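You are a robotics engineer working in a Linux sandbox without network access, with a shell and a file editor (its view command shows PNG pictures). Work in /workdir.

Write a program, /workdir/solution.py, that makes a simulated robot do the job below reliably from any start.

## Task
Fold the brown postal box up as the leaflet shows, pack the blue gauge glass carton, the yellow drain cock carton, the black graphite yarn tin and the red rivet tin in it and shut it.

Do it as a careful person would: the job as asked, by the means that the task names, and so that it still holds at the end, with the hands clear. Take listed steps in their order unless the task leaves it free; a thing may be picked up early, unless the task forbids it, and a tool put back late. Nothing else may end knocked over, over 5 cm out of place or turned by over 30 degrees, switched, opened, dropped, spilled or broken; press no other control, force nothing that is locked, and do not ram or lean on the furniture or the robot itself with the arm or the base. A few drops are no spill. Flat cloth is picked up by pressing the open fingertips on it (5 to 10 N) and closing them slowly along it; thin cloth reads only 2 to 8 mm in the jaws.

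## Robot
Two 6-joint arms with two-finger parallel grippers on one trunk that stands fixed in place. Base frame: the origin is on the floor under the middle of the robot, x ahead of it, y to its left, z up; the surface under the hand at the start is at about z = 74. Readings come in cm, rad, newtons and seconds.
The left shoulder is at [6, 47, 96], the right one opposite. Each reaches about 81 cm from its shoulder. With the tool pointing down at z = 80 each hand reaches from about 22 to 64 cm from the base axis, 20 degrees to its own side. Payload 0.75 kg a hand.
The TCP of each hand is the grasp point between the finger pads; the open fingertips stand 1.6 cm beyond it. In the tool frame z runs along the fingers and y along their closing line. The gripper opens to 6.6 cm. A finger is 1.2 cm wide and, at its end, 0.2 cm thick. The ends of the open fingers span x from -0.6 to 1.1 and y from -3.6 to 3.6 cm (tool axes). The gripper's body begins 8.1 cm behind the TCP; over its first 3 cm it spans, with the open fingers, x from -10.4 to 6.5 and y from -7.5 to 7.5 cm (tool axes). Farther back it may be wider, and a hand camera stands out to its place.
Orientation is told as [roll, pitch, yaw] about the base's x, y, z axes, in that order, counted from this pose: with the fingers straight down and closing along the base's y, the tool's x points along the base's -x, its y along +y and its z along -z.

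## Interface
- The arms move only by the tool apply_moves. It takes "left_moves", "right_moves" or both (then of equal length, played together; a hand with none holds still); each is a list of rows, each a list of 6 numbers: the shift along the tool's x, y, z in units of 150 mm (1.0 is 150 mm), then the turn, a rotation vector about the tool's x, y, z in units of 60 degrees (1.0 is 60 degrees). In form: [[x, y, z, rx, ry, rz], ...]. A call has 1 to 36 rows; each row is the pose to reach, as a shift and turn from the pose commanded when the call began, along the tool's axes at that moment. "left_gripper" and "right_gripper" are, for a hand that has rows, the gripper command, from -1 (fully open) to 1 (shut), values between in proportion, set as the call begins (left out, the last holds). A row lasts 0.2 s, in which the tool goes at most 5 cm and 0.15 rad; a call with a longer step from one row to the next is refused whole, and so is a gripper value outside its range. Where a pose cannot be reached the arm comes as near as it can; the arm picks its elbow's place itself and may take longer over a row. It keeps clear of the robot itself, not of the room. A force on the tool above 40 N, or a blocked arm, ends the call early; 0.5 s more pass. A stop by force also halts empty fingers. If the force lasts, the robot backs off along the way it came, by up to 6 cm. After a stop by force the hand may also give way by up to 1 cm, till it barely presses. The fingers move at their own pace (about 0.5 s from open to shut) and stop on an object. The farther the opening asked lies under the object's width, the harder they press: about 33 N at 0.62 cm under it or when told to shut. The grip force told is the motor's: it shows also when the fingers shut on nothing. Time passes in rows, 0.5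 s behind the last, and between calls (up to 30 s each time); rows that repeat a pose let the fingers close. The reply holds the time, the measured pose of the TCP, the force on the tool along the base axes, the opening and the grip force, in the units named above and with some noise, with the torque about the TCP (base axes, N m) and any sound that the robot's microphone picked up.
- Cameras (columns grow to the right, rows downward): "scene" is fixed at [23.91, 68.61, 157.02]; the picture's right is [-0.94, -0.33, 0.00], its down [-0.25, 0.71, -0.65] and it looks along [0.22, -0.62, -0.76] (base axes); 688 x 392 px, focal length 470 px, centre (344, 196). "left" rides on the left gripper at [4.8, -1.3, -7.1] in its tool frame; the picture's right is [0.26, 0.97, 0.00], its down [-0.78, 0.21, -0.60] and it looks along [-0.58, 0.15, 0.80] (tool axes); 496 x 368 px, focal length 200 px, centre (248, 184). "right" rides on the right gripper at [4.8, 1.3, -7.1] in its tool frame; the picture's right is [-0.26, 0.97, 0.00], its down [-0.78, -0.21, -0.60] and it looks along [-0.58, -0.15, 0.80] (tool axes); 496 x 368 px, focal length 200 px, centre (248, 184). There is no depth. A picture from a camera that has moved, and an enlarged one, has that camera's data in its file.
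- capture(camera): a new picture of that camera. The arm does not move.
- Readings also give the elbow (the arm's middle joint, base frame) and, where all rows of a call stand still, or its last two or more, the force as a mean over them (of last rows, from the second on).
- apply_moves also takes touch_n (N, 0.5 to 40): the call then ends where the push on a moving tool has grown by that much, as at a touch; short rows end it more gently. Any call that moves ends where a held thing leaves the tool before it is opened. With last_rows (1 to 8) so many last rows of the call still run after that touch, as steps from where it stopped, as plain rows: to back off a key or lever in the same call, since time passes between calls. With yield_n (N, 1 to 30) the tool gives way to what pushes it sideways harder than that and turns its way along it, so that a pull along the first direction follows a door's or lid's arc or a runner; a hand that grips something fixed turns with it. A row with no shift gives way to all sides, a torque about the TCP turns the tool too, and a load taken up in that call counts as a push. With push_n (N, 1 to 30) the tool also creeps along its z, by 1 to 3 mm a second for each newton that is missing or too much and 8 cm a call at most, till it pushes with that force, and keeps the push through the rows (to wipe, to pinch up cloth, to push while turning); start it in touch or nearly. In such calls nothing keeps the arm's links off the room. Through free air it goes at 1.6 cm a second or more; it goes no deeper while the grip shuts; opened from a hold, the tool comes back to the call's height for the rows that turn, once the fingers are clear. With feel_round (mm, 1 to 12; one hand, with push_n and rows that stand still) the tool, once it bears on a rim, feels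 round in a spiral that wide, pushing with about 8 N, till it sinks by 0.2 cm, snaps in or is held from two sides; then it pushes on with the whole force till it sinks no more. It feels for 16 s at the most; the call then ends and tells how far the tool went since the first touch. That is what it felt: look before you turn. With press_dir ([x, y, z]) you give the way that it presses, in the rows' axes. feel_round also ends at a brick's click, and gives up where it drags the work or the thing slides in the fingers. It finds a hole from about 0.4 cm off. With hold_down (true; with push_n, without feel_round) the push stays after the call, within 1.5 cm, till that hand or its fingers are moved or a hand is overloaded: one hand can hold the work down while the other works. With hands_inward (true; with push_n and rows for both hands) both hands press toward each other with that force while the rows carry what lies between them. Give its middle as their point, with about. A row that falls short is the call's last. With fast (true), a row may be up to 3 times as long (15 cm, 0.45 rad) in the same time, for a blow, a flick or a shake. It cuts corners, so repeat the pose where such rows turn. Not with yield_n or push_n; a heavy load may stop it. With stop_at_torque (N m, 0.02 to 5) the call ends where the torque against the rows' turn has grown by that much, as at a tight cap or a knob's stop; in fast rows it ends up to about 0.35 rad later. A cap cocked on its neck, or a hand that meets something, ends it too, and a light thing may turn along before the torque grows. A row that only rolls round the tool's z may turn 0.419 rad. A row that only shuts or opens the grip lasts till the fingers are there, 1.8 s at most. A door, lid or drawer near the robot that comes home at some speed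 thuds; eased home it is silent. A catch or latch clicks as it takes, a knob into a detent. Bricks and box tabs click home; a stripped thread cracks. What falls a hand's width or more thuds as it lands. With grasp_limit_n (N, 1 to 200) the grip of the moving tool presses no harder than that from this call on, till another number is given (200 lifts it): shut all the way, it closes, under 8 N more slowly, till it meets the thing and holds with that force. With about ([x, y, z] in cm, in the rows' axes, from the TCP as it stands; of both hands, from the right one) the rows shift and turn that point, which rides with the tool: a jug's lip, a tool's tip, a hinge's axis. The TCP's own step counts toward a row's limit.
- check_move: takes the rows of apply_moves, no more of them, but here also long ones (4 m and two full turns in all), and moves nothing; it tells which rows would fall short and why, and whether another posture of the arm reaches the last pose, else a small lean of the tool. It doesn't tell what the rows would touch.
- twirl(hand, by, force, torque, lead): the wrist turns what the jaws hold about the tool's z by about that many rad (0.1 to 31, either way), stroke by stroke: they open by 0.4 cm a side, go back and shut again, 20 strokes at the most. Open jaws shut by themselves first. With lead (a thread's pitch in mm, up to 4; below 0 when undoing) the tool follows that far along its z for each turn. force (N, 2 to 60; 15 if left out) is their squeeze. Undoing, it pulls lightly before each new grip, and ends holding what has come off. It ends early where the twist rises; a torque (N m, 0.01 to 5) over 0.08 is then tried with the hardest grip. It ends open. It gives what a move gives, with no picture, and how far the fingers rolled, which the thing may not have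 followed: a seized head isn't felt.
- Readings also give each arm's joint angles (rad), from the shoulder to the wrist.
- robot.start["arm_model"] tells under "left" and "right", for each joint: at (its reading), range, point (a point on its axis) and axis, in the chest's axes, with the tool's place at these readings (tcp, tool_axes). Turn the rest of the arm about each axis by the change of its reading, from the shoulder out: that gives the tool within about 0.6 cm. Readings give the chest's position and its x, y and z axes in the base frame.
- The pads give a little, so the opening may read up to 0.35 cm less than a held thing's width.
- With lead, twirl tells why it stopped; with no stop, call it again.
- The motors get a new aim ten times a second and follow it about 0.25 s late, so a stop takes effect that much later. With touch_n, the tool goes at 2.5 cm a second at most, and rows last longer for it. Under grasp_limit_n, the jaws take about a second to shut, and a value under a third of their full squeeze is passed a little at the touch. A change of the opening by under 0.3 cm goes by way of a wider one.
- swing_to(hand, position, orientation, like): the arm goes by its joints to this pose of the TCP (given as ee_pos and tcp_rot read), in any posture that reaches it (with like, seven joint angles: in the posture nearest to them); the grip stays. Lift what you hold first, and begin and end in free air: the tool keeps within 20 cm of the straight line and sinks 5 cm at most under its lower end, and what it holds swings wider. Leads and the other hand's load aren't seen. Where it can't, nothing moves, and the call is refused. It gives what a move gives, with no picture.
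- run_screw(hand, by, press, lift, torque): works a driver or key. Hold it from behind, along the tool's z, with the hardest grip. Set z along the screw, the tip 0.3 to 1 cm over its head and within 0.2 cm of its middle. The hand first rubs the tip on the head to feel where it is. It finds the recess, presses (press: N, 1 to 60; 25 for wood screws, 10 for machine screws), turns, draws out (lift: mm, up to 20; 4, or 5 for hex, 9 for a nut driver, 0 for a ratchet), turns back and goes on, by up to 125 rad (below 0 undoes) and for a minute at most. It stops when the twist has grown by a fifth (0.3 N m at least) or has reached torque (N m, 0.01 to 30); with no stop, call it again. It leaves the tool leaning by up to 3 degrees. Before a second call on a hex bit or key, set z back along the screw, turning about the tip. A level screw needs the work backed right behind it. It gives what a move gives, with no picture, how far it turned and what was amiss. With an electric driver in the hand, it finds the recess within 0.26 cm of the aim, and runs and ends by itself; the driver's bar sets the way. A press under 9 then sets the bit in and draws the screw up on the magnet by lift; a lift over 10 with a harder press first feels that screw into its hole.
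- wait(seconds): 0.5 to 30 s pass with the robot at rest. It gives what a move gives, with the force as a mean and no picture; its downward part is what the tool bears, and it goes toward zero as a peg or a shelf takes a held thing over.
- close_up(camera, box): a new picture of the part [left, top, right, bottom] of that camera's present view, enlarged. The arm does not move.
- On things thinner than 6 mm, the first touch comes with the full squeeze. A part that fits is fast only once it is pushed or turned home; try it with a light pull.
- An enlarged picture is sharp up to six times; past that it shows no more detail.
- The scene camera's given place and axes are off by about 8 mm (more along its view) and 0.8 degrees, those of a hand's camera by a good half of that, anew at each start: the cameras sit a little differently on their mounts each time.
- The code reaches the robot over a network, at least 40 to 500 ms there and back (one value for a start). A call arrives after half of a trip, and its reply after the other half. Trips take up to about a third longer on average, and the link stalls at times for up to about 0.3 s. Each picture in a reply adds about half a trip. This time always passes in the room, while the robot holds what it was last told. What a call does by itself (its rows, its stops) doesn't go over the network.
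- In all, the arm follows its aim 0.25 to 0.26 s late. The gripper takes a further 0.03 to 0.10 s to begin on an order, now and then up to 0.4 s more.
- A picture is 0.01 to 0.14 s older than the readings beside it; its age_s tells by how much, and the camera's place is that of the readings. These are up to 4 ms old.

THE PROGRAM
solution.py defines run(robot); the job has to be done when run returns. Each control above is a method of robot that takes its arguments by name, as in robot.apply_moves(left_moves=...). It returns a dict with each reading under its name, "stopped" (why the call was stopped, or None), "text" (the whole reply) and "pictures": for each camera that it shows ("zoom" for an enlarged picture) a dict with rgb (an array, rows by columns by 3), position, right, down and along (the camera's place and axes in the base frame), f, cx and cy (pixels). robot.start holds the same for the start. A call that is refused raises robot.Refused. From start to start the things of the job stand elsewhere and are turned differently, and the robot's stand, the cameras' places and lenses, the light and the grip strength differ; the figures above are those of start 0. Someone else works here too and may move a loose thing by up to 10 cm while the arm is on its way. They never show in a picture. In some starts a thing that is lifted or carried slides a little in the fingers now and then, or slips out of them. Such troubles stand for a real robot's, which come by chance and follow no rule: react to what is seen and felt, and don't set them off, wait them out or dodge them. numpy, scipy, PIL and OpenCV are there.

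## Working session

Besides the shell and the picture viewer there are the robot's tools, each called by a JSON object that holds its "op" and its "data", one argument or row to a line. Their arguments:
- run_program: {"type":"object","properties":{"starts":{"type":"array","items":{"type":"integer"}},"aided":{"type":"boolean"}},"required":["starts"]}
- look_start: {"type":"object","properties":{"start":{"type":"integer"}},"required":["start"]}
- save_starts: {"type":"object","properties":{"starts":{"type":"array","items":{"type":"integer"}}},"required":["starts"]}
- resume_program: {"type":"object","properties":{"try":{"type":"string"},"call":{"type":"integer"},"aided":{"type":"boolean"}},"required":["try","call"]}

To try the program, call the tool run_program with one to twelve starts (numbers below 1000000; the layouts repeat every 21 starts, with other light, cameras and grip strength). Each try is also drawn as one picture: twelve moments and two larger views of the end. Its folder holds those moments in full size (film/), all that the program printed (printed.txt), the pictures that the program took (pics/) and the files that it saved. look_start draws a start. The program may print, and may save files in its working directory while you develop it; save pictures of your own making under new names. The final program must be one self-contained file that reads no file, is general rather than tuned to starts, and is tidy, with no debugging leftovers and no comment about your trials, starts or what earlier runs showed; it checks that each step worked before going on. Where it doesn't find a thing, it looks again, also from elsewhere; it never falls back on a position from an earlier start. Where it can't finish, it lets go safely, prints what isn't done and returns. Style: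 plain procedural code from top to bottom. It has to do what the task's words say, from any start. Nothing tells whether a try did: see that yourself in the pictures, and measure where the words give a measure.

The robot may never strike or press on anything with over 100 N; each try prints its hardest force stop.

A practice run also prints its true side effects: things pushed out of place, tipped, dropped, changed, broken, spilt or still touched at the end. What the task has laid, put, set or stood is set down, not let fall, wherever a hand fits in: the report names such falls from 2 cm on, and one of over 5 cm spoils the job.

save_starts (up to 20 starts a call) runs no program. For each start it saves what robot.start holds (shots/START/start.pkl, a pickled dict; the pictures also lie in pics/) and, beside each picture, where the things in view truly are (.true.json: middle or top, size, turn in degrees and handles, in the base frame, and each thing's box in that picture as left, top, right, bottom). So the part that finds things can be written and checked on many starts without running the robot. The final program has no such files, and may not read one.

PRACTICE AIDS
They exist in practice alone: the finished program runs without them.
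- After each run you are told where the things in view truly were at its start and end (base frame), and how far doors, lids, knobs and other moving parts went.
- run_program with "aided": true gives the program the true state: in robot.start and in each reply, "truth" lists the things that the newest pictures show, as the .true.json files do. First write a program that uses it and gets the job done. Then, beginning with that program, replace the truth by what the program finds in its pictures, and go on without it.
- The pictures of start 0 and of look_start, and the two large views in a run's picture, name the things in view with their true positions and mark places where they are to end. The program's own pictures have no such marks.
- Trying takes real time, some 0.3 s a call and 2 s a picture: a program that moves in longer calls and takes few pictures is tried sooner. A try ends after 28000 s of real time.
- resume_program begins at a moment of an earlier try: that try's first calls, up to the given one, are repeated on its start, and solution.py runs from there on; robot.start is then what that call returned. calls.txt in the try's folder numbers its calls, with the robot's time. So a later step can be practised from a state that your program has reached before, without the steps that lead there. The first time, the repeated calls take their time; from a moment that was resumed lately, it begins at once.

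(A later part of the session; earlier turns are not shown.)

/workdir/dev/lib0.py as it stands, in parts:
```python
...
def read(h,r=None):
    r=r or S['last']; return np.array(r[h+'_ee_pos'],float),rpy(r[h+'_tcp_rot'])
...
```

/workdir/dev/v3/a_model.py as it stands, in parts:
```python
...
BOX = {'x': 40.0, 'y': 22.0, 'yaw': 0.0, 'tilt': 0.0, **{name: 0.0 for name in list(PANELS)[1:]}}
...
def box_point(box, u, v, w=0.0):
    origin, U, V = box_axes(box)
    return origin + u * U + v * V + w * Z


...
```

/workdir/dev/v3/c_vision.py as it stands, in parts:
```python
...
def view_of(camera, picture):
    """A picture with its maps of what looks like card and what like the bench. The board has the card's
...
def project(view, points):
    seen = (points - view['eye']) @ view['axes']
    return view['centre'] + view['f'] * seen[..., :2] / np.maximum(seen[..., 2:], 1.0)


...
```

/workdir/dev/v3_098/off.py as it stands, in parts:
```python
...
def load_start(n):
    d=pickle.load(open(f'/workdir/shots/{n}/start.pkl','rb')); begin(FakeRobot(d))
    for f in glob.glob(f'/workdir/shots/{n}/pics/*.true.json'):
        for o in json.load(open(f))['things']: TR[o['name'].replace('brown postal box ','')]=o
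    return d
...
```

{"op": "run_program", "data": {
  "starts": [41,42,43,44,45,46]
}}

```text
start 41: the program ran to its end; ended at 1033 s after 497 calls; force stops 0; side effects: none; picture: runs/101_start41/film.png
truly, at the start (base frame, cm): brown postal box middle [43.3, 28.8, 74.1], turned -79.0 degrees; blue gauge glass carton middle [42.6, -3.9, 76.0], turned -90.0 degrees; brown postal box inside top [43.5, 28.8, 74.3], turned -79.0 degrees; yellow drain cock carton middle [30.9, -3.5, 76.0], turned -90.0 degrees; black graphite yarn tin middle [42.6, -13.1, 75.9], turned -90.0 degrees; red rivet tin middle [30.9, -12.7, 75.9], turned -90.0 degrees; order board middle [36.4, -7.7, 74.5], turned -90.0 degrees; brown postal box front wall middle [33.4, 26.8, 74.1], turned to -0.0 degrees (shut 90.0, open 0.0); brown postal box right front ear middle [35.7, 14.4, 74.1], turned to -0.0 degrees (shut 90.0, open 0.0); brown postal box right side middle [45.8, 16.4, 74.1], turned to 0.0 degrees (shut 90.0, open 0.0); brown postal box wall top middle [30.7, 26.2, 74.1], turned to -0.0 degrees (shut 90.0, open 0.0); brown postal box inner wall middle [28.1, 25.7, 74.1], turned to -0.0 degrees (shut 90.0, open 0.0); brown postal box right back ear middle [55.6, 18.4, 74.1], turned to 0.0 degrees (shut 90.0, open 0.0); brown postal box back wall middle [53.2, 30.7, 74.1], turned to -0.0 degrees (shut 90.0, open 0.0); brown postal box left front ear middle [30.8, 39.1, 74.1], turned to -0.0 degrees (shut 90.0, open 0.0); brown postal box left side middle [40.8, 41.1, 74.1], turned to 0.0 degrees (shut 90.0, open 0.0)
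truly, at the end (base frame, cm): brown postal box middle [38.7, 15.0, 74.1], turned -2.0 degrees; order board middle [36.4, -7.7, 74.5], turned -90.0 degrees; brown postal box left back ear middle [31.5, 22.6, 76.6], turned to 89.4 degrees (shut 90.0, open 0.0); brown postal box left lid wing middle [29.0, 15.8, 77.0], turned to 87.7 degrees (shut 90.0, open 0.0); brown postal box left side middle [28.6, 15.4, 76.6], turned to 89.3 degrees (shut 90.0, open 0.0); brown postal box back wall middle [39.0, 22.7, 76.6], turned to 87.4 degrees (shut 90.0, open 0.0); brown postal box lid middle [38.8, 15.7, 78.9], turned to 93.3 degrees (shut 90.0, open 0.0); brown postal box wall top middle [38.5, 7.6, 78.9], turned to 91.1 degrees (shut 90.0, open 0.0); red club t-shirt middle [54.9, -53.9, 74.2], its own corners (two of the hem, then the upper outer ends) [[31.3, -75.2, 74.2], [26.9, -39.0, 74.3], [64.2, -25.1, 74.3], [70.8, -79.6, 74.3]], the middle of its top edge [77.1, -51.2, 74.2], 100% lying open; brown postal box lid flap middle [38.5, 8.5, 76.8], turned to 86.4 degrees (shut 90.0, open 0.0); brown postal box inner wall middle [38.5, 8.0, 76.6], turned to 88.0 degrees (shut 90.0, open 0.0); brown postal box front wall middle [38.5, 7.3, 76.6], turned to 89.4 degrees (shut 90.0, open 0.0); brown postal box right lid wing middle [48.5, 15.0, 77.0], turned to 87.7 degrees (shut 90.0, open 0.0); brown postal box right side middle [48.9, 14.6, 76.6], turned to 89.3 degrees (shut 90.0, open 0.0)
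truly, parts that move: brown postal box front wall turns from 90 (shut) to 0 (open) degrees: -0 at the start, -0 to 91.3 on the way, 89.4 at the end; brown postal box right front ear turns from 90 (shut) to 0 (open) degrees: -0 at the start, -8.2 to 157 on the way, 89.6 at the end; brown postal box right side turns from 90 (shut) to 0 (open) degrees: 0 at the start, -0.1 to 141 on the way, 89.3 at the end; brown postal box wall top turns from 90 (shut) to 0 (open) degrees: -0 at the start, -0 to 97.5 on the way, 91.1 at the end; brown postal box inner wall turns from 90 (shut) to 0 (open) degrees: -0 at the start, -0 to 110.5 on the way, 88 at the end; brown postal box right back ear turns from 90 (shut) to 0 (open) degrees: 0 at the start, -8.3 to 154.2 on the way, 89.4 at the end; brown postal box back wall turns from 90 (shut) to 0 (open) degrees: -0 at the start, -1.8 to 90.7 on the way, 87.4 at the end; brown postal box left front ear turns from 90 (shut) to 0 (open) degrees: -0 at the start, -8.5 to 158.1 on the way, 89.6 at the end
The box is folded, packed and shut.

start 42: the program ran to its end; ended at 938 s after 493 calls; force stops 0; side effects: none; picture: runs/101_start42/film.png
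truly, at the start (base frame, cm): brown postal box middle [35.5, 17.5, 74.1], turned -90.0 degrees; blue gauge glass carton middle [42.8, -9.0, 76.0], turned -85.0 degrees; brown postal box inside top [35.7, 17.5, 74.3], turned -90.0 degrees; yellow drain cock carton middle [31.1, -9.5, 76.0], turned -85.0 degrees; black graphite yarn tin middle [43.6, -18.1, 75.9], turned -85.0 degrees; red rivet tin middle [31.9, -18.7, 75.9], turned -85.0 degrees; brown postal box front wall middle [25.5, 17.5, 74.1], turned to -0.0 degrees (shut 90.0, open 0.0); brown postal box right side middle [35.4, 4.9, 74.1], turned to 0.0 degrees (shut 90.0, open 0.0); brown postal box wall top middle [22.7, 17.6, 74.1], turned to -0.0 degrees (shut 90.0, open 0.0); brown postal box right front ear middle [25.2, 5.0, 74.1], turned to -0.0 degrees (shut 90.0, open 0.0); brown postal box back wall middle [45.6, 17.4, 74.1], turned to -0.0 degrees (shut 90.0, open 0.0); order board middle [36.9, -13.3, 74.5], turned -85.0 degrees; brown postal box inner wall middle [20.0, 17.6, 74.1], turned to -0.0 degrees (shut 90.0, open 0.0); brown postal box right back ear middle [45.5, 4.8, 74.1], turned to 0.0 degrees (shut 90.0, open 0.0); brown postal box left side middle [35.7, 30.0, 74.1], turned to 0.0 degrees (shut 90.0, open 0.0); brown postal box left front ear middle [25.4, 30.1, 74.1], turned to -0.0 degrees (shut 90.0, open 0.0)
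truly, at the end (base frame, cm): brown postal box middle [37.7, 15.2, 74.1], turned -4.0 degrees; brown postal box inside top [37.7, 15.4, 74.3], turned -4.0 degrees; order board middle [36.9, -13.3, 74.5], turned -85.0 degrees; brown postal box left back ear middle [30.7, 23.0, 76.6], turned to 89.4 degrees (shut 90.0, open 0.0); brown postal box left lid wing middle [27.9, 16.2, 77.0], turned to 87.8 degrees (shut 90.0, open 0.0); brown postal box left side middle [27.5, 15.8, 76.6], turned to 89.7 degrees (shut 90.0, open 0.0); brown postal box lid middle [37.7, 15.9, 78.9], turned to 93.2 degrees (shut 90.0, open 0.0); brown postal box back wall middle [38.2, 22.9, 76.6], turned to 87.4 degrees (shut 90.0, open 0.0); brown postal box wall top middle [37.2, 7.8, 78.9], turned to 90.8 degrees (shut 90.0, open 0.0); brown postal box lid flap middle [37.2, 8.7, 76.8], turned to 86.4 degrees (shut 90.0, open 0.0); red club t-shirt middle [49.9, -58.9, 74.2], its own corners (two of the hem, then the upper outer ends) [[26.4, -80.1, 74.2], [21.9, -43.9, 74.3], [59.2, -30.1, 74.3], [65.8, -84.6, 74.3]], the middle of its top edge [72.1, -56.1, 74.2], 100% lying open; brown postal box inner wall middle [37.2, 8.2, 76.6], turned to 88.4 degrees (shut 90.0, open 0.0); brown postal box front wall middle [37.2, 7.5, 76.6], turned to 89.4 degrees (shut 90.0, open 0.0); brown postal box right lid wing middle [47.4, 15.0, 77.0], turned to 87.7 degrees (shut 90.0, open 0.0); brown postal box right side middle [47.8, 14.5, 76.6], turned to 89.3 degrees (shut 90.0, open 0.0)
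truly, parts that move: brown postal box front wall turns from 90 (shut) to 0 (open) degrees: -0 at the start, -0 to 91.4 on the way, 89.4 at the end; brown postal box right side turns from 90 (shut) to 0 (open) degrees: 0 at the start, -0.1 to 140.4 on the way, 89.3 at the end; brown postal box wall top turns from 90 (shut) to 0 (open) degrees: -0 at the start, -0 to 97.2 on the way, 90.8 at the end; brown postal box right front ear turns from 90 (shut) to 0 (open) degrees: -0 at the start, -7.4 to 157.5 on the way, 89.6 at the end; brown postal box back wall turns from 90 (shut) to 0 (open) degrees: -0 at the start, -1.8 to 90.6 on the way, 87.4 at the end; brown postal box inner wall turns from 90 (shut) to 0 (open) degrees: -0 at the start, -0 to 109.5 on the way, 88.4 at the end; brown postal box right back ear turns from 90 (shut) to 0 (open) degrees: 0 at the start, -7.4 to 157.3 on the way, 89.4 at the end; brown postal box left side turns from 90 (shut) to 0 (open) degrees: 0 at the start, 0 to 141 on the way, 89.7 at the end
The box is folded, packed and shut.

start 43: the program ran to its end; ended at 823 s after 482 calls; force stops 0; side effects: none; picture: runs/101_start43/film.png
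truly, at the start (base frame, cm): brown postal box middle [38.4, 24.9, 74.1], turned -64.0 degrees; blue gauge glass carton middle [39.8, -4.6, 76.0], turned -73.0 degrees; brown postal box inside top [38.6, 25.0, 74.3], turned -64.0 degrees; yellow drain cock carton middle [28.5, -7.7, 76.0], turned -73.0 degrees; black graphite yarn tin middle [42.5, -13.4, 75.9], turned -73.0 degrees; red rivet tin middle [31.2, -16.5, 75.9], turned -73.0 degrees; brown postal box back wall middle [47.4, 29.4, 74.1], turned to -0.0 degrees (shut 90.0, open 0.0); order board middle [35.0, -10.1, 74.5], turned -73.0 degrees; brown postal box right side middle [44.0, 13.6, 74.1], turned to 0.0 degrees (shut 90.0, open 0.0); brown postal box right back ear middle [53.0, 18.1, 74.1], turned to 0.0 degrees (shut 90.0, open 0.0); brown postal box front wall middle [29.4, 20.4, 74.1], turned to -0.0 degrees (shut 90.0, open 0.0); brown postal box left side middle [32.8, 36.2, 74.1], turned to 0.0 degrees (shut 90.0, open 0.0); brown postal box left back ear middle [41.8, 40.6, 74.1], turned to 0.0 degrees (shut 90.0, open 0.0); brown postal box wall top middle [26.9, 19.2, 74.1], turned to -0.0 degrees (shut 90.0, open 0.0); brown postal box lid middle [56.0, 33.6, 74.1], turned to 0.0 degrees (shut 90.0, open 0.0); brown postal box right front ear middle [34.8, 9.1, 74.1], turned to -0.0 degrees (shut 90.0, open 0.0)
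truly, at the end (base frame, cm): brown postal box middle [38.6, 14.9, 74.1], turned -3.0 degrees; order board middle [35.0, -10.1, 74.5], turned -73.0 degrees; brown postal box left back ear middle [31.5, 22.6, 76.6], turned to 89.4 degrees (shut 90.0, open 0.0); brown postal box left lid wing middle [28.9, 15.8, 77.0], turned to 87.7 degrees (shut 90.0, open 0.0); brown postal box left side middle [28.4, 15.4, 76.6], turned to 89.3 degrees (shut 90.0, open 0.0); brown postal box back wall middle [39.0, 22.7, 76.6], turned to 87.4 degrees (shut 90.0, open 0.0); brown postal box lid middle [38.6, 15.6, 78.9], turned to 93.2 degrees (shut 90.0, open 0.0); brown postal box wall top middle [38.2, 7.6, 78.9], turned to 90.7 degrees (shut 90.0, open 0.0); red club t-shirt middle [49.9, -58.9, 74.2], its own corners (two of the hem, then the upper outer ends) [[26.3, -80.2, 74.2], [21.9, -44.0, 74.3], [59.2, -30.1, 74.3], [65.8, -84.6, 74.3]], the middle of its top edge [72.1, -56.2, 74.2], 100% lying open; brown postal box lid flap middle [38.3, 8.4, 76.8], turned to 86.5 degrees (shut 90.0, open 0.0); brown postal box inner wall middle [38.2, 7.9, 76.6], turned to 88.5 degrees (shut 90.0, open 0.0); brown postal box front wall middle [38.2, 7.2, 76.6], turned to 89.4 degrees (shut 90.0, open 0.0); brown postal box right lid wing middle [48.4, 14.8, 77.0], turned to 87.7 degrees (shut 90.0, open 0.0); brown postal box right side middle [48.8, 14.4, 76.6], turned to 89.3 degrees (shut 90.0, open 0.0)
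truly, parts that move: brown postal box back wall turns from 90 (shut) to 0 (open) degrees: -0 at the start, -1.6 to 90.6 on the way, 87.4 at the end; brown postal box right side turns from 90 (shut) to 0 (open) degrees: 0 at the start, -0.1 to 140.3 on the way, 89.3 at the end; brown postal box right back ear turns from 90 (shut) to 0 (open) degrees: 0 at the start, -7.4 to 154.2 on the way, 89.4 at the end; brown postal box front wall turns from 90 (shut) to 0 (open) degrees: -0 at the start, -0 to 91.3 on the way, 89.4 at the end; brown postal box left side turns from 90 (shut) to 0 (open) degrees: 0 at the start, 0 to 140.2 on the way, 89.3 at the end; brown postal box left back ear turns from 90 (shut) to 0 (open) degrees: 0 at the start, -7.4 to 158 on the way, 89.4 at the end; brown postal box wall top turns from 90 (shut) to 0 (open) degrees: -0 at the start, -0 to 96.5 on the way, 90.7 at the end; brown postal box lid turns from 90 (shut) to 0 (open) degrees: 0 at the start, -9 to 93.2 on the way, 93.2 at the end
Trying again to pack the black graphite yarn tin: the right hand was stopped: stopped in row 12 (right hand): the held thing left the tool; the commanded pose is now the measured one
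The box is folded, packed and shut.

start 44: the program ran to its end; ended at 253 s after 189 calls; force stops 0; side effects: none; picture: runs/101_start44/film.png
truly, at the start (base frame, cm): brown postal box middle [43.5, 25.7, 74.1], turned -75.0 degrees; blue gauge glass carton middle [44.3, -0.8, 76.0], turned -92.0 degrees; brown postal box inside top [43.7, 25.7, 74.3], turned -75.0 degrees; yellow drain cock carton middle [32.6, 0.0, 76.0], turned -92.0 degrees; black graphite yarn tin middle [44.0, -10.0, 75.9], turned -92.0 degrees; red rivet tin middle [32.3, -9.2, 75.9], turned -92.0 degrees; order board middle [38.0, -4.4, 74.5], turned -92.0 degrees; brown postal box right front ear middle [37.0, 10.9, 74.1], turned to -0.0 degrees (shut 90.0, open 0.0); brown postal box front wall middle [33.8, 23.0, 74.1], turned to -0.0 degrees (shut 90.0, open 0.0); brown postal box wall top middle [31.2, 22.3, 74.1], turned to -0.0 degrees (shut 90.0, open 0.0); brown postal box left front ear middle [30.3, 35.1, 74.1], turned to -0.0 degrees (shut 90.0, open 0.0); brown postal box inner wall middle [28.6, 21.6, 74.1], turned to -0.0 degrees (shut 90.0, open 0.0); brown postal box left side middle [40.2, 37.8, 74.1], turned to 0.0 degrees (shut 90.0, open 0.0); brown postal box right side middle [46.9, 13.6, 74.1], turned to 0.0 degrees (shut 90.0, open 0.0); brown postal box back wall middle [53.3, 28.4, 74.1], turned to -0.0 degrees (shut 90.0, open 0.0); brown postal box left back ear middle [49.9, 40.5, 74.1], turned to 0.0 degrees (shut 90.0, open 0.0)
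truly, at the end (base frame, cm): brown postal box middle [43.5, 25.7, 74.1], turned -75.0 degrees; blue gauge glass carton middle [44.3, -0.8, 76.0], turned -92.0 degrees; brown postal box inside top [43.7, 25.7, 74.3], turned -75.0 degrees; yellow drain cock carton middle [32.6, 0.0, 76.0], turned -92.0 degrees; black graphite yarn tin middle [44.0, -10.0, 75.9], turned -92.0 degrees; red rivet tin middle [32.3, -9.2, 75.9], turned -92.0 degrees; order board middle [38.0, -4.4, 74.5], turned -92.0 degrees; brown postal box left front ear middle [30.3, 35.1, 74.1], turned to -0.0 degrees (shut 90.0, open 0.0); brown postal box inner wall middle [28.6, 21.6, 74.1], turned to -0.0 degrees (shut 90.0, open 0.0); brown postal box wall top middle [31.2, 22.3, 74.1], turned to -0.0 degrees (shut 90.0, open 0.0); brown postal box front wall middle [33.8, 23.0, 74.1], turned to -0.0 degrees (shut 90.0, open 0.0); red club t-shirt middle [54.9, -53.9, 74.2], its own corners (two of the hem, then the upper outer ends) [[31.3, -75.2, 74.2], [26.9, -39.0, 74.3], [64.2, -25.1, 74.3], [70.8, -79.6, 74.3]], the middle of its top edge [77.1, -51.2, 74.2], 100% lying open; brown postal box left side middle [40.2, 37.8, 74.1], turned to 0.0 degrees (shut 90.0, open 0.0); brown postal box right front ear middle [37.0, 10.9, 74.1], turned to -0.0 degrees (shut 90.0, open 0.0)
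truly, parts that move: brown postal box right front ear turns from 90 (shut) to 0 (open) degrees: -0 at the start, -0 to -0 on the way, -0 at the end; brown postal box front wall turns from 90 (shut) to 0 (open) degrees: -0 at the start, -0 to -0 on the way, -0 at the end; brown postal box wall top turns from 90 (shut) to 0 (open) degrees: -0 at the start, -0 to -0 on the way, -0 at the end; brown postal box left front ear turns from 90 (shut) to 0 (open) degrees: -0 at the start, -0 to -0 on the way, -0 at the end; brown postal box inner wall turns from 90 (shut) to 0 (open) degrees: -0 at the start, -0 to -0 on the way, -0 at the end; brown postal box left side turns from 90 (shut) to 0 (open) degrees: 0 at the start, 0 to 0 on the way, 0 at the end; brown postal box right side turns from 90 (shut) to 0 (open) degrees: 0 at the start, 0 to 0 on the way, 0 at the end; brown postal box back wall turns from 90 (shut) to 0 (open) degrees: -0 at the start, -0 to -0 on the way, -0 at the end
Stopped: the blank was not found. Not done: fold the box, pack the four things, shut the box.

start 45: the program ran to its end; ended at 879 s after 458 calls; force stops 0; side effects: none; picture: runs/101_start45/film.png
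truly, at the start (base frame, cm): brown postal box middle [35.9, 21.7, 74.1], turned -99.0 degrees; blue gauge glass carton middle [41.6, -2.4, 76.0], turned -89.0 degrees; brown postal box inside top [36.1, 21.7, 74.3], turned -99.0 degrees; yellow drain cock carton middle [29.9, -2.2, 76.0], turned -89.0 degrees; black graphite yarn tin middle [41.7, -11.6, 75.9], turned -89.0 degrees; red rivet tin middle [30.0, -11.4, 75.9], turned -89.0 degrees; brown postal box left back ear middle [47.7, 32.6, 74.1], turned to 0.0 degrees (shut 90.0, open 0.0); brown postal box left lid wing middle [57.4, 30.1, 74.1], turned to 0.0 degrees (shut 90.0, open 0.0); brown postal box left side middle [37.8, 34.2, 74.1], turned to 0.0 degrees (shut 90.0, open 0.0); brown postal box back wall middle [45.9, 20.2, 74.1], turned to -0.0 degrees (shut 90.0, open 0.0); brown postal box lid middle [55.3, 18.7, 74.1], turned to -0.0 degrees (shut 90.0, open 0.0); order board middle [35.4, -6.3, 74.5], turned -89.0 degrees; brown postal box left front ear middle [27.7, 35.7, 74.1], turned to -0.0 degrees (shut 90.0, open 0.0); brown postal box lid flap middle [64.3, 17.3, 74.1], turned to 0.0 degrees (shut 90.0, open 0.0); brown postal box front wall middle [25.9, 23.3, 74.1], turned to -0.0 degrees (shut 90.0, open 0.0); brown postal box wall top middle [23.2, 23.7, 74.1], turned to -0.0 degrees (shut 90.0, open 0.0)
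truly, at the end (base frame, cm): brown postal box middle [39.1, 15.4, 74.1], turned -4.0 degrees; order board middle [35.5, -6.3, 74.5], turned -89.0 degrees; brown postal box left back ear middle [32.1, 23.2, 76.6], turned to 89.4 degrees (shut 90.0, open 0.0); brown postal box left lid wing middle [29.4, 16.4, 77.1], turned to 87.7 degrees (shut 90.0, open 0.0); brown postal box left side middle [29.0, 16.0, 76.6], turned to 89.3 degrees (shut 90.0, open 0.0); brown postal box lid middle [39.2, 16.1, 78.9], turned to 92.6 degrees (shut 90.0, open 0.0); brown postal box back wall middle [39.6, 23.1, 76.6], turned to 87.3 degrees (shut 90.0, open 0.0); brown postal box wall top middle [38.6, 8.0, 78.9], turned to 91.2 degrees (shut 90.0, open 0.0); red club t-shirt middle [49.9, -58.9, 74.2], its own corners (two of the hem, then the upper outer ends) [[26.3, -80.2, 74.2], [21.9, -44.0, 74.3], [59.2, -30.1, 74.3], [65.8, -84.6, 74.3]], the middle of its top edge [72.1, -56.2, 74.2], 100% lying open; brown postal box lid flap middle [38.7, 8.9, 77.0], turned to 86.9 degrees (shut 90.0, open 0.0); brown postal box inner wall middle [38.7, 8.4, 76.6], turned to 87.9 degrees (shut 90.0, open 0.0); brown postal box front wall middle [38.6, 7.7, 76.6], turned to 89.4 degrees (shut 90.0, open 0.0); brown postal box right lid wing middle [48.9, 15.1, 77.1], turned to 87.7 degrees (shut 90.0, open 0.0); brown postal box right side middle [49.3, 14.7, 76.6], turned to 89.3 degrees (shut 90.0, open 0.0)
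truly, parts that move: brown postal box left back ear turns from 90 (shut) to 0 (open) degrees: 0 at the start, -8.6 to 158.4 on the way, 89.4 at the end; brown postal box left lid wing turns from 90 (shut) to 0 (open) degrees: 0 at the start, -0.4 to 149 on the way, 87.7 at the end; brown postal box left side turns from 90 (shut) to 0 (open) degrees: 0 at the start, 0 to 141.1 on the way, 89.3 at the end; brown postal box back wall turns from 90 (shut) to 0 (open) degrees: -0 at the start, -1.6 to 90.6 on the way, 87.3 at the end; brown postal box lid turns from 90 (shut) to 0 (open) degrees: -0 at the start, -7.6 to 92.6 on the way, 92.6 at the end; brown postal box left front ear turns from 90 (shut) to 0 (open) degrees: -0 at the start, -8.6 to 157.6 on the way, 89.6 at the end; brown postal box lid flap turns from 90 (shut) to 0 (open) degrees: 0 at the start, -31.1 to 119.9 on the way, 86.9 at the end; brown postal box front wall turns from 90 (shut) to 0 (open) degrees: -0 at the start, -0 to 91.3 on the way, 89.4 at the end
Trying again to pack the yellow drain cock carton: the left hand was stopped: stopped in row 9 (left hand): the held thing left the tool; the commanded pose is now the measured one
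The box is folded, packed and shut.

start 46: the program ran to its end; ended at 908 s after 517 calls; force stops 1, the hardest at 43 N; side effects: none; picture: runs/101_start46/film.png
truly, at the start (base frame, cm): brown postal box middle [35.3, 18.3, 74.1], turned -125.0 degrees; blue gauge glass carton middle [42.8, -12.4, 76.0], turned -88.0 degrees; brown postal box inside top [35.5, 18.2, 74.3], turned -125.0 degrees; yellow drain cock carton middle [31.1, -12.4, 76.0], turned -88.0 degrees; black graphite yarn tin middle [43.1, -21.6, 75.9], turned -88.0 degrees; red rivet tin middle [31.4, -21.6, 75.9], turned -88.0 degrees; brown postal box right side middle [28.2, 8.0, 74.1], turned to 0.0 degrees (shut 90.0, open 0.0); order board middle [36.7, -16.4, 74.5], turned -88.0 degrees; brown postal box front wall middle [27.0, 24.0, 74.1], turned to -0.0 degrees (shut 90.0, open 0.0); brown postal box back wall middle [43.6, 12.6, 74.1], turned to -0.0 degrees (shut 90.0, open 0.0); brown postal box right back ear middle [36.4, 2.3, 74.1], turned to 0.0 degrees (shut 90.0, open 0.0); brown postal box right front ear middle [19.8, 13.8, 74.1], turned to -0.0 degrees (shut 90.0, open 0.0); brown postal box wall top middle [24.8, 25.6, 74.1], turned to -0.0 degrees (shut 90.0, open 0.0); brown postal box inner wall middle [22.6, 27.1, 74.1], turned to -0.0 degrees (shut 90.0, open 0.0); brown postal box left side middle [42.5, 28.7, 74.1], turned to 0.0 degrees (shut 90.0, open 0.0); brown postal box left back ear middle [50.7, 23.0, 74.1], turned to 0.0 degrees (shut 90.0, open 0.0)
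truly, at the end (base frame, cm): brown postal box middle [38.7, 15.7, 74.1], turned -2.0 degrees; order board middle [36.7, -16.4, 74.5], turned -88.0 degrees; brown postal box left lid wing middle [29.0, 16.6, 77.1], turned to 87.7 degrees (shut 90.0, open 0.0); brown postal box left side middle [28.6, 16.2, 76.6], turned to 89.3 degrees (shut 90.0, open 0.0); brown postal box lid middle [38.8, 16.4, 78.9], turned to 93.0 degrees (shut 90.0, open 0.0); brown postal box back wall middle [39.1, 23.5, 76.6], turned to 87.4 degrees (shut 90.0, open 0.0); brown postal box wall top middle [38.4, 8.4, 79.0], turned to 89.1 degrees (shut 90.0, open 0.0); brown postal box lid flap middle [38.5, 9.2, 76.9], turned to 86.6 degrees (shut 90.0, open 0.0); brown postal box inner wall middle [38.4, 8.8, 76.6], turned to 90.0 degrees (shut 90.0, open 0.0); brown postal box front wall middle [38.4, 8.1, 76.6], turned to 89.4 degrees (shut 90.0, open 0.0); brown postal box right lid wing middle [48.5, 15.7, 77.1], turned to 87.7 degrees (shut 90.0, open 0.0); brown postal box right side middle [48.9, 15.3, 76.6], turned to 89.3 degrees (shut 90.0, open 0.0); red club t-shirt middle [49.9, -63.9, 74.2], its own corners (two of the hem, then the upper outer ends) [[26.4, -85.1, 74.2], [21.9, -48.9, 74.3], [59.2, -35.1, 74.3], [65.8, -89.6, 74.3]], the middle of its top edge [72.1, -61.1, 74.2], 100% lying open
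truly, parts that move: brown postal box right side turns from 90 (shut) to 0 (open) degrees: 0 at the start, -0.1 to 141.3 on the way, 89.3 at the end; brown postal box front wall turns from 90 (shut) to 0 (open) degrees: -0 at the start, -1.3 to 91.5 on the way, 89.4 at the end; brown postal box back wall turns from 90 (shut) to 0 (open) degrees: -0 at the start, -1.7 to 90.6 on the way, 87.4 at the end; brown postal box right back ear turns from 90 (shut) to 0 (open) degrees: 0 at the start, -9 to 154.6 on the way, 89.4 at the end; brown postal box right front ear turns from 90 (shut) to 0 (open) degrees: -0 at the start, -8.9 to 155.1 on the way, 89.6 at the end; brown postal box wall top turns from 90 (shut) to 0 (open) degrees: -0 at the start, -1.5 to 98.3 on the way, 89.1 at the end; brown postal box inner wall turns from 90 (shut) to 0 (open) degrees: -0 at the start, -1.5 to 109.9 on the way, 90 at the end; brown postal box left side turns from 90 (shut) to 0 (open) degrees: 0 at the start, 0 to 141.7 on the way, 89.3 at the end
Trying again to pack the blue gauge glass carton: the left hand was stopped: stopped in row 13 (left hand): the held thing left the tool; the commanded pose is now the measured one
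The box is folded, packed and shut.
```

```bash
cd /workdir; ls runs/101_start44/pics | head -20; ls runs/101_start44/pics | wc -l; head -12 runs/101_start44/calls.txt; python3 - <<'EOF'
import cv2,glob,numpy as np
fs=sorted(glob.glob('/workdir/runs/101_start44/pics/*.png'))
print([f.split('/')[-1] for f in fs[:22]])
ims=[cv2.resize(cv2.imread(f),(344,220)) for f in fs[:20]]
cv2.imwrite('/tmp/m.png',np.vstack([np.hstack(ims[i*4:i*4+4]) for i in range(5)]))
EOF
```

```text
000_left.json
000_left.png
000_right.json
000_right.png
000_scene.json
000_scene.png
003_scene.json
003_scene.png
006_left.json
006_left.png
010_left.json
010_left.png
013_left.json
013_left.png
017_left.json
017_left.png
021_left.json
021_left.png
024_left.json
024_left.png
136
1 1.3 s swing_to
2 3.4 s swing_to
3 3.6 s capture
4 6.9 s swing_to
5 8.1 s wait
6 8.3 s capture
7 11.2 s swing_to
8 12.4 s wait
9 12.6 s capture
10 15.1 s swing_to
11 16.2 s wait
12 16.4 s capture
['000_left.png', '000_right.png', '000_scene.png', '003_scene.png', '006_left.png', '010_left.png', '013_left.png', '017_left.png', '021_left.png', '024_left.png', '028_left.png', '031_left.png', '036_right.png', '040_right.png', '043_right.png', '047_right.png', '050_right.png', '054_right.png', '057_scene.png', '058_scene.png', '061_left.png', '065_left.png']
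```

View /tmp/m.png

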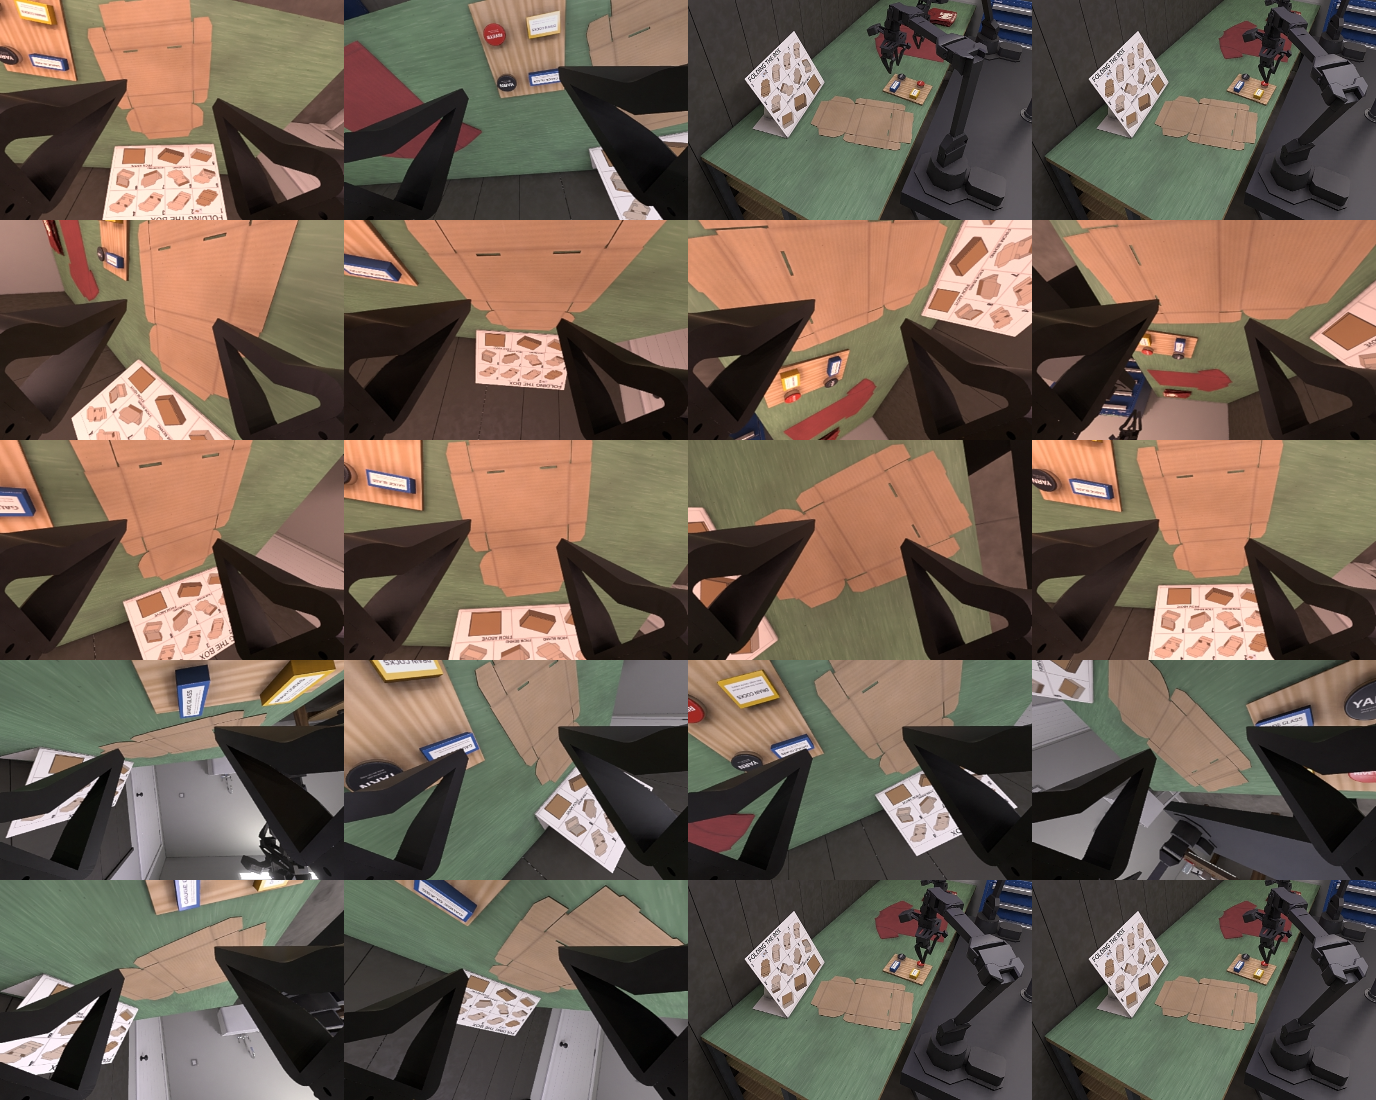

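{"op": "save_starts", "data": {
  "starts": [44,100,101,102,103,104,105,106,107,108,109,110,111,112,113,114,115,116,117,118]
}}

```text
shots/44: start.pkl, pics/000_scene.true.json, pics/000_right.true.json, pics/000_left.true.json
shots/100: start.pkl, pics/000_scene.true.json, pics/000_right.true.json, pics/000_left.true.json
shots/101: start.pkl, pics/000_scene.true.json, pics/000_right.true.json, pics/000_left.true.json
shots/102: start.pkl, pics/000_scene.true.json, pics/000_right.true.json, pics/000_left.true.json
shots/103: start.pkl, pics/000_scene.true.json, pics/000_right.true.json, pics/000_left.true.json
shots/104: start.pkl, pics/000_scene.true.json, pics/000_right.true.json, pics/000_left.true.json
shots/105: start.pkl, pics/000_scene.true.json, pics/000_right.true.json, pics/000_left.true.json
shots/106: start.pkl, pics/000_scene.true.json, pics/000_right.true.json, pics/000_left.true.json
shots/107: start.pkl, pics/000_scene.true.json, pics/000_right.true.json, pics/000_left.true.json
shots/108: start.pkl, pics/000_scene.true.json, pics/000_right.true.json, pics/000_left.true.json
shots/109: start.pkl, pics/000_scene.true.json, pics/000_right.true.json, pics/000_left.true.json
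shots/110: start.pkl, pics/000_scene.true.json, pics/000_right.true.json, pics/000_left.true.json
shots/111: start.pkl, pics/000_scene.true.json, pics/000_right.true.json, pics/000_left.true.json
shots/112: start.pkl, pics/000_scene.true.json, pics/000_right.true.json, pics/000_left.true.json
shots/113: start.pkl, pics/000_scene.true.json, pics/000_right.true.json, pics/000_left.true.json
shots/114: start.pkl, pics/000_scene.true.json, pics/000_right.true.json, pics/000_left.true.json
shots/115: start.pkl, pics/000_scene.true.json, pics/000_right.true.json, pics/000_left.true.json
shots/116: start.pkl, pics/000_scene.true.json, pics/000_right.true.json, pics/000_left.true.json
shots/117: start.pkl, pics/000_scene.true.json, pics/000_right.true.json, pics/000_left.true.json
shots/118: start.pkl, pics/000_scene.true.json, pics/000_right.true.json, pics/000_left.true.json
```

```bash
cd /workdir; cat dev/v3/off.py; ls shots | wc -l; ls shots/44 shots/44/pics
```

```text
# offline access to the program
import os,sys,pickle,json,glob,time
os.chdir('/tmp')
for _f in ('a_model','b_arms','c_vision','d_steps','e_pack','y_dev'): exec(compile(open(f'/workdir/dev/v3/{_f}.py').read(),_f,'exec'))
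class FakeRobot:
    def __init__(s,start): s.start=start
def load_start(n):
    d=pickle.load(open(f'/workdir/shots/{n}/start.pkl','rb')); begin(FakeRobot(d))
    for f in glob.glob(f'/workdir/shots/{n}/pics/*.true.json'):
        for o in json.load(open(f))['things']: TR[o['name'].replace('brown postal box ','')]=o
    return d
def load_view(path):
    d=pickle.load(open(path,'rb')); state.update(d['state']); state['reading']=d['reading']; TR.clear(); TR.update(d['truth']); DEV['seen']=d['seen']; BOX.update(d.get('box',{}))
    return view_of(d['cam'],d['pic'])
FLAT={'x': 40.0, 'y': 22.0, 'yaw': 0.0, **{name: 0.0 for name in list(PANELS)[1:]}}
60
shots/44:
pics
start.pkl

shots/44/pics:
000_left.json
000_left.png
000_left.true.json
000_right.json
000_right.png
000_right.true.json
000_scene.json
000_scene.png
000_scene.true.json
```

{"op": "save_starts", "data": {
  "starts": [119,120,121,122,123,124,125,126,127,128,129,130,131,132,133,134,135,136,137,138]
}}

```text
shots/119: start.pkl, pics/000_scene.true.json, pics/000_right.true.json, pics/000_left.true.json
shots/120: start.pkl, pics/000_scene.true.json, pics/000_right.true.json, pics/000_left.true.json
shots/121: start.pkl, pics/000_scene.true.json, pics/000_right.true.json, pics/000_left.true.json
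shots/122: start.pkl, pics/000_scene.true.json, pics/000_right.true.json, pics/000_left.true.json
shots/123: start.pkl, pics/000_scene.true.json, pics/000_right.true.json, pics/000_left.true.json
shots/124: start.pkl, pics/000_scene.true.json, pics/000_right.true.json, pics/000_left.true.json
shots/125: start.pkl, pics/000_scene.true.json, pics/000_right.true.json, pics/000_left.true.json
shots/126: start.pkl, pics/000_scene.true.json, pics/000_right.true.json, pics/000_left.true.json
shots/127: start.pkl, pics/000_scene.true.json, pics/000_right.true.json, pics/000_left.true.json
shots/128: start.pkl, pics/000_scene.true.json, pics/000_right.true.json, pics/000_left.true.json
shots/129: start.pkl, pics/000_scene.true.json, pics/000_right.true.json, pics/000_left.true.json
shots/130: start.pkl, pics/000_scene.true.json, pics/000_right.true.json, pics/000_left.true.json
shots/131: start.pkl, pics/000_scene.true.json, pics/000_right.true.json, pics/000_left.true.json
shots/132: start.pkl, pics/000_scene.true.json, pics/000_right.true.json, pics/000_left.true.json
shots/133: start.pkl, pics/000_scene.true.json, pics/000_right.true.json, pics/000_left.true.json
shots/134: start.pkl, pics/000_scene.true.json, pics/000_right.true.json, pics/000_left.true.json
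shots/135: start.pkl, pics/000_scene.true.json, pics/000_right.true.json, pics/000_left.true.json
shots/136: start.pkl, pics/000_scene.true.json, pics/000_right.true.json, pics/000_left.true.json
shots/137: start.pkl, pics/000_scene.true.json, pics/000_right.true.json, pics/000_left.true.json
shots/138: start.pkl, pics/000_scene.true.json, pics/000_right.true.json, pics/000_left.true.json
```

{"op": "save_starts", "data": {
  "starts": [5001,15002,25003,35004,45005,55006,65007,75008,85009,95010,105011,205012,305013,405014,505015,605016,705017,805018,905019,995020]
}}

```text
shots/5001: start.pkl, pics/000_scene.true.json, pics/000_right.true.json, pics/000_left.true.json
shots/15002: start.pkl, pics/000_scene.true.json, pics/000_right.true.json, pics/000_left.true.json
shots/25003: start.pkl, pics/000_scene.true.json, pics/000_right.true.json, pics/000_left.true.json
shots/35004: start.pkl, pics/000_scene.true.json, pics/000_right.true.json, pics/000_left.true.json
shots/45005: start.pkl, pics/000_scene.true.json, pics/000_right.true.json, pics/000_left.true.json
shots/55006: start.pkl, pics/000_scene.true.json, pics/000_right.true.json, pics/000_left.true.json
shots/65007: start.pkl, pics/000_scene.true.json, pics/000_right.true.json, pics/000_left.true.json
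shots/75008: start.pkl, pics/000_scene.true.json, pics/000_right.true.json, pics/000_left.true.json
shots/85009: start.pkl, pics/000_scene.true.json, pics/000_right.true.json, pics/000_left.true.json
shots/95010: start.pkl, pics/000_scene.true.json, pics/000_right.true.json, pics/000_left.true.json
shots/105011: start.pkl, pics/000_scene.true.json, pics/000_right.true.json, pics/000_left.true.json
shots/205012: start.pkl, pics/000_scene.true.json, pics/000_right.true.json, pics/000_left.true.json
shots/305013: start.pkl, pics/000_scene.true.json, pics/000_right.true.json, pics/000_left.true.json
shots/405014: start.pkl, pics/000_scene.true.json, pics/000_right.true.json, pics/000_left.true.json
shots/505015: start.pkl, pics/000_scene.true.json, pics/000_right.true.json, pics/000_left.true.json
shots/605016: start.pkl, pics/000_scene.true.json, pics/000_right.true.json, pics/000_left.true.json
shots/705017: start.pkl, pics/000_scene.true.json, pics/000_right.true.json, pics/000_left.true.json
shots/805018: start.pkl, pics/000_scene.true.json, pics/000_right.true.json, pics/000_left.true.json
shots/905019: start.pkl, pics/000_scene.true.json, pics/000_right.true.json, pics/000_left.true.json
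shots/995020: start.pkl, pics/000_scene.true.json, pics/000_right.true.json, pics/000_left.true.json
```

```bash
cd /workdir; cat > dev/v3/col.py <<'EOF'
exec(open('/workdir/dev/v3/off.py').read())
rows=[]
for n in sorted(map(int,os.listdir('/workdir/shots'))):
    TR.clear(); d=load_start(n); b=TR['brown postal box']; box={**BOX,'x':b['centre'][0],'y':b['centre'][1],'yaw':b['yaw']+90}
    for cam in ('scene','left','right'):
        v=view_of(cam,d['pictures'][cam]); rgb=np.float32(v['rgb'])
        P=np.array([[box_point(box,u,w) for u in np.arange(-10,24,0.5) for w in np.arange(-6,6,0.5)]])
        def col(P,test):
            px=project(v,P)[0]; ok=(px>2).all(1)&(px<2*v['centre']-2).all(1); c=rgb[px[ok,1].astype(int),px[ok,0].astype(int)]
            c=c[test(c)]
            return np.median(c,0) if len(c)>30 else np.full(3,np.nan)
        card=col(P,lambda c:(c[:,0]>60)&(c[:,0]>1.1*c[:,1])&(c[:,0]>1.3*c[:,2]))
        P=np.array([[[x,y,74.] for x in np.arange(25,65,1.) for y in np.arange(-35,55,1.)]])
        bench=col(P,lambda c:(c[:,1]>45)&(c[:,1]>0.97*c[:,0])&(c[:,1]>1.08*c[:,2]))
        rows.append((n,cam,card,bench,np.percentile(rgb[...,0],99)))
pickle.dump(rows,open('/tmp/col.pkl','wb'))
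for cam in ('scene','left','right'):
    R=[r for r in rows if r[1]==cam]
    for k,nm in((2,'card'),(3,'bench')):
        c=np.array([r[k] for r in R]); warm=(c[:,0]-c[:,1])/(c[:,0]+c[:,1]+30); yel=(c[:,1]-c[:,2])/(c[:,1]+c[:,2]+30)
        q=[0,5,25,50,75,95,100]
        print(cam,nm,np.isfinite(warm).sum(),'warm',np.nanpercentile(warm,q).round(3),'yellow',np.nanpercentile(yel,q).round(3),'G',np.nanpercentile(c[:,1],q).round(0))
c=np.array([r[3] for r in rows]); k=np.array([r[2] for r in rows]); ok=np.isfinite(c+k).all(1)
print('bench log',np.median(np.log(c[ok]/c[ok,1:2]),0),np.std(np.log(c[ok]/c[ok,1:2]),0))
print('card/bench log',np.percentile(np.log(k[ok]/c[ok])-np.log(k[ok]/c[ok])[:,1:2],[0,5,50,95,100],axis=0).T, np.percentile((k/c)[ok,1],[0,5,50,95,100]))
warm=(c[:,0]-c[:,1])/(c[:,0]+c[:,1]+30); yel=(c[:,1]-c[:,2])/(c[:,1]+c[:,2]+30)
for nm,key in(('warm',-warm),('cold',warm),('yellow',-yel),('blue',yel),('dark',c[:,1]),('bright',-c[:,1])):
    print(nm,[(rows[i][0],rows[i][1][0]) for i in np.argsort(key)[:6]])
EOF
python3 dev/v3/col.py
```

```text
scene card 98 warm [0.05 0.06 0.08 0.09 0.1  0.11 0.12] yellow [0.05 0.05 0.07 0.08 0.09 0.1  0.12] G [ 94. 107. 116. 122. 134. 151. 164.]
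scene bench 100 warm [-0.14 -0.11 -0.09 -0.09 -0.08 -0.06 -0.05] yellow [0.05 0.06 0.07 0.09 0.09 0.1  0.11] G [ 85.  96. 103. 109. 119. 137. 149.]
left card 99 warm [0.06 0.07 0.08 0.09 0.1  0.11 0.19] yellow [0.04 0.06 0.07 0.07 0.09 0.1  0.13] G [ 87. 104. 116. 124. 133. 149. 158.]
left bench 100 warm [-0.13 -0.1  -0.09 -0.08 -0.07 -0.06  0.01] yellow [0.05 0.06 0.07 0.08 0.09 0.1  0.13] G [ 85.  95. 107. 115. 126. 140. 147.]
right card 91 warm [0.06 0.07 0.08 0.09 0.09 0.11 0.13] yellow [0.05 0.05 0.07 0.08 0.09 0.1  0.11] G [103. 109. 118. 128. 138. 154. 178.]
right bench 100 warm [-0.12 -0.11 -0.1  -0.09 -0.08 -0.07 -0.04] yellow [0.06 0.06 0.08 0.09 0.1  0.11 0.11] G [ 78.  94. 103. 110. 121. 133. 151.]
bench log [-0.2   0.   -0.19] [0.03 0.   0.03]
card/bench log [[ 0.36  0.37  0.39  0.41  0.44]
 [ 0.    0.    0.    0.    0.  ]
 [-0.01  0.    0.02  0.04  0.05]] [1.01 1.04 1.11 1.2  1.32]
warm [(44, 'l'), (106, 'l'), (137, 'r'), (995020, 'l'), (35, 's'), (120, 'r')]
cold [(136, 's'), (37, 'l'), (103, 's'), (131, 's'), (8, 'r'), (75008, 'r')]
yellow [(44, 'l'), (995020, 'l'), (119, 'l'), (119, 's'), (115, 'r'), (119, 'r')]
blue [(136, 's'), (65007, 'l'), (135, 'l'), (28, 'l'), (38, 'l'), (38, 's')]
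dark [(27, 'r'), (9, 'r'), (705017, 'l'), (100, 's'), (108, 'l'), (107, 's')]
bright [(137, 'r'), (103, 's'), (995020, 'r'), (23, 'l'), (137, 's'), (8, 'l')]
```

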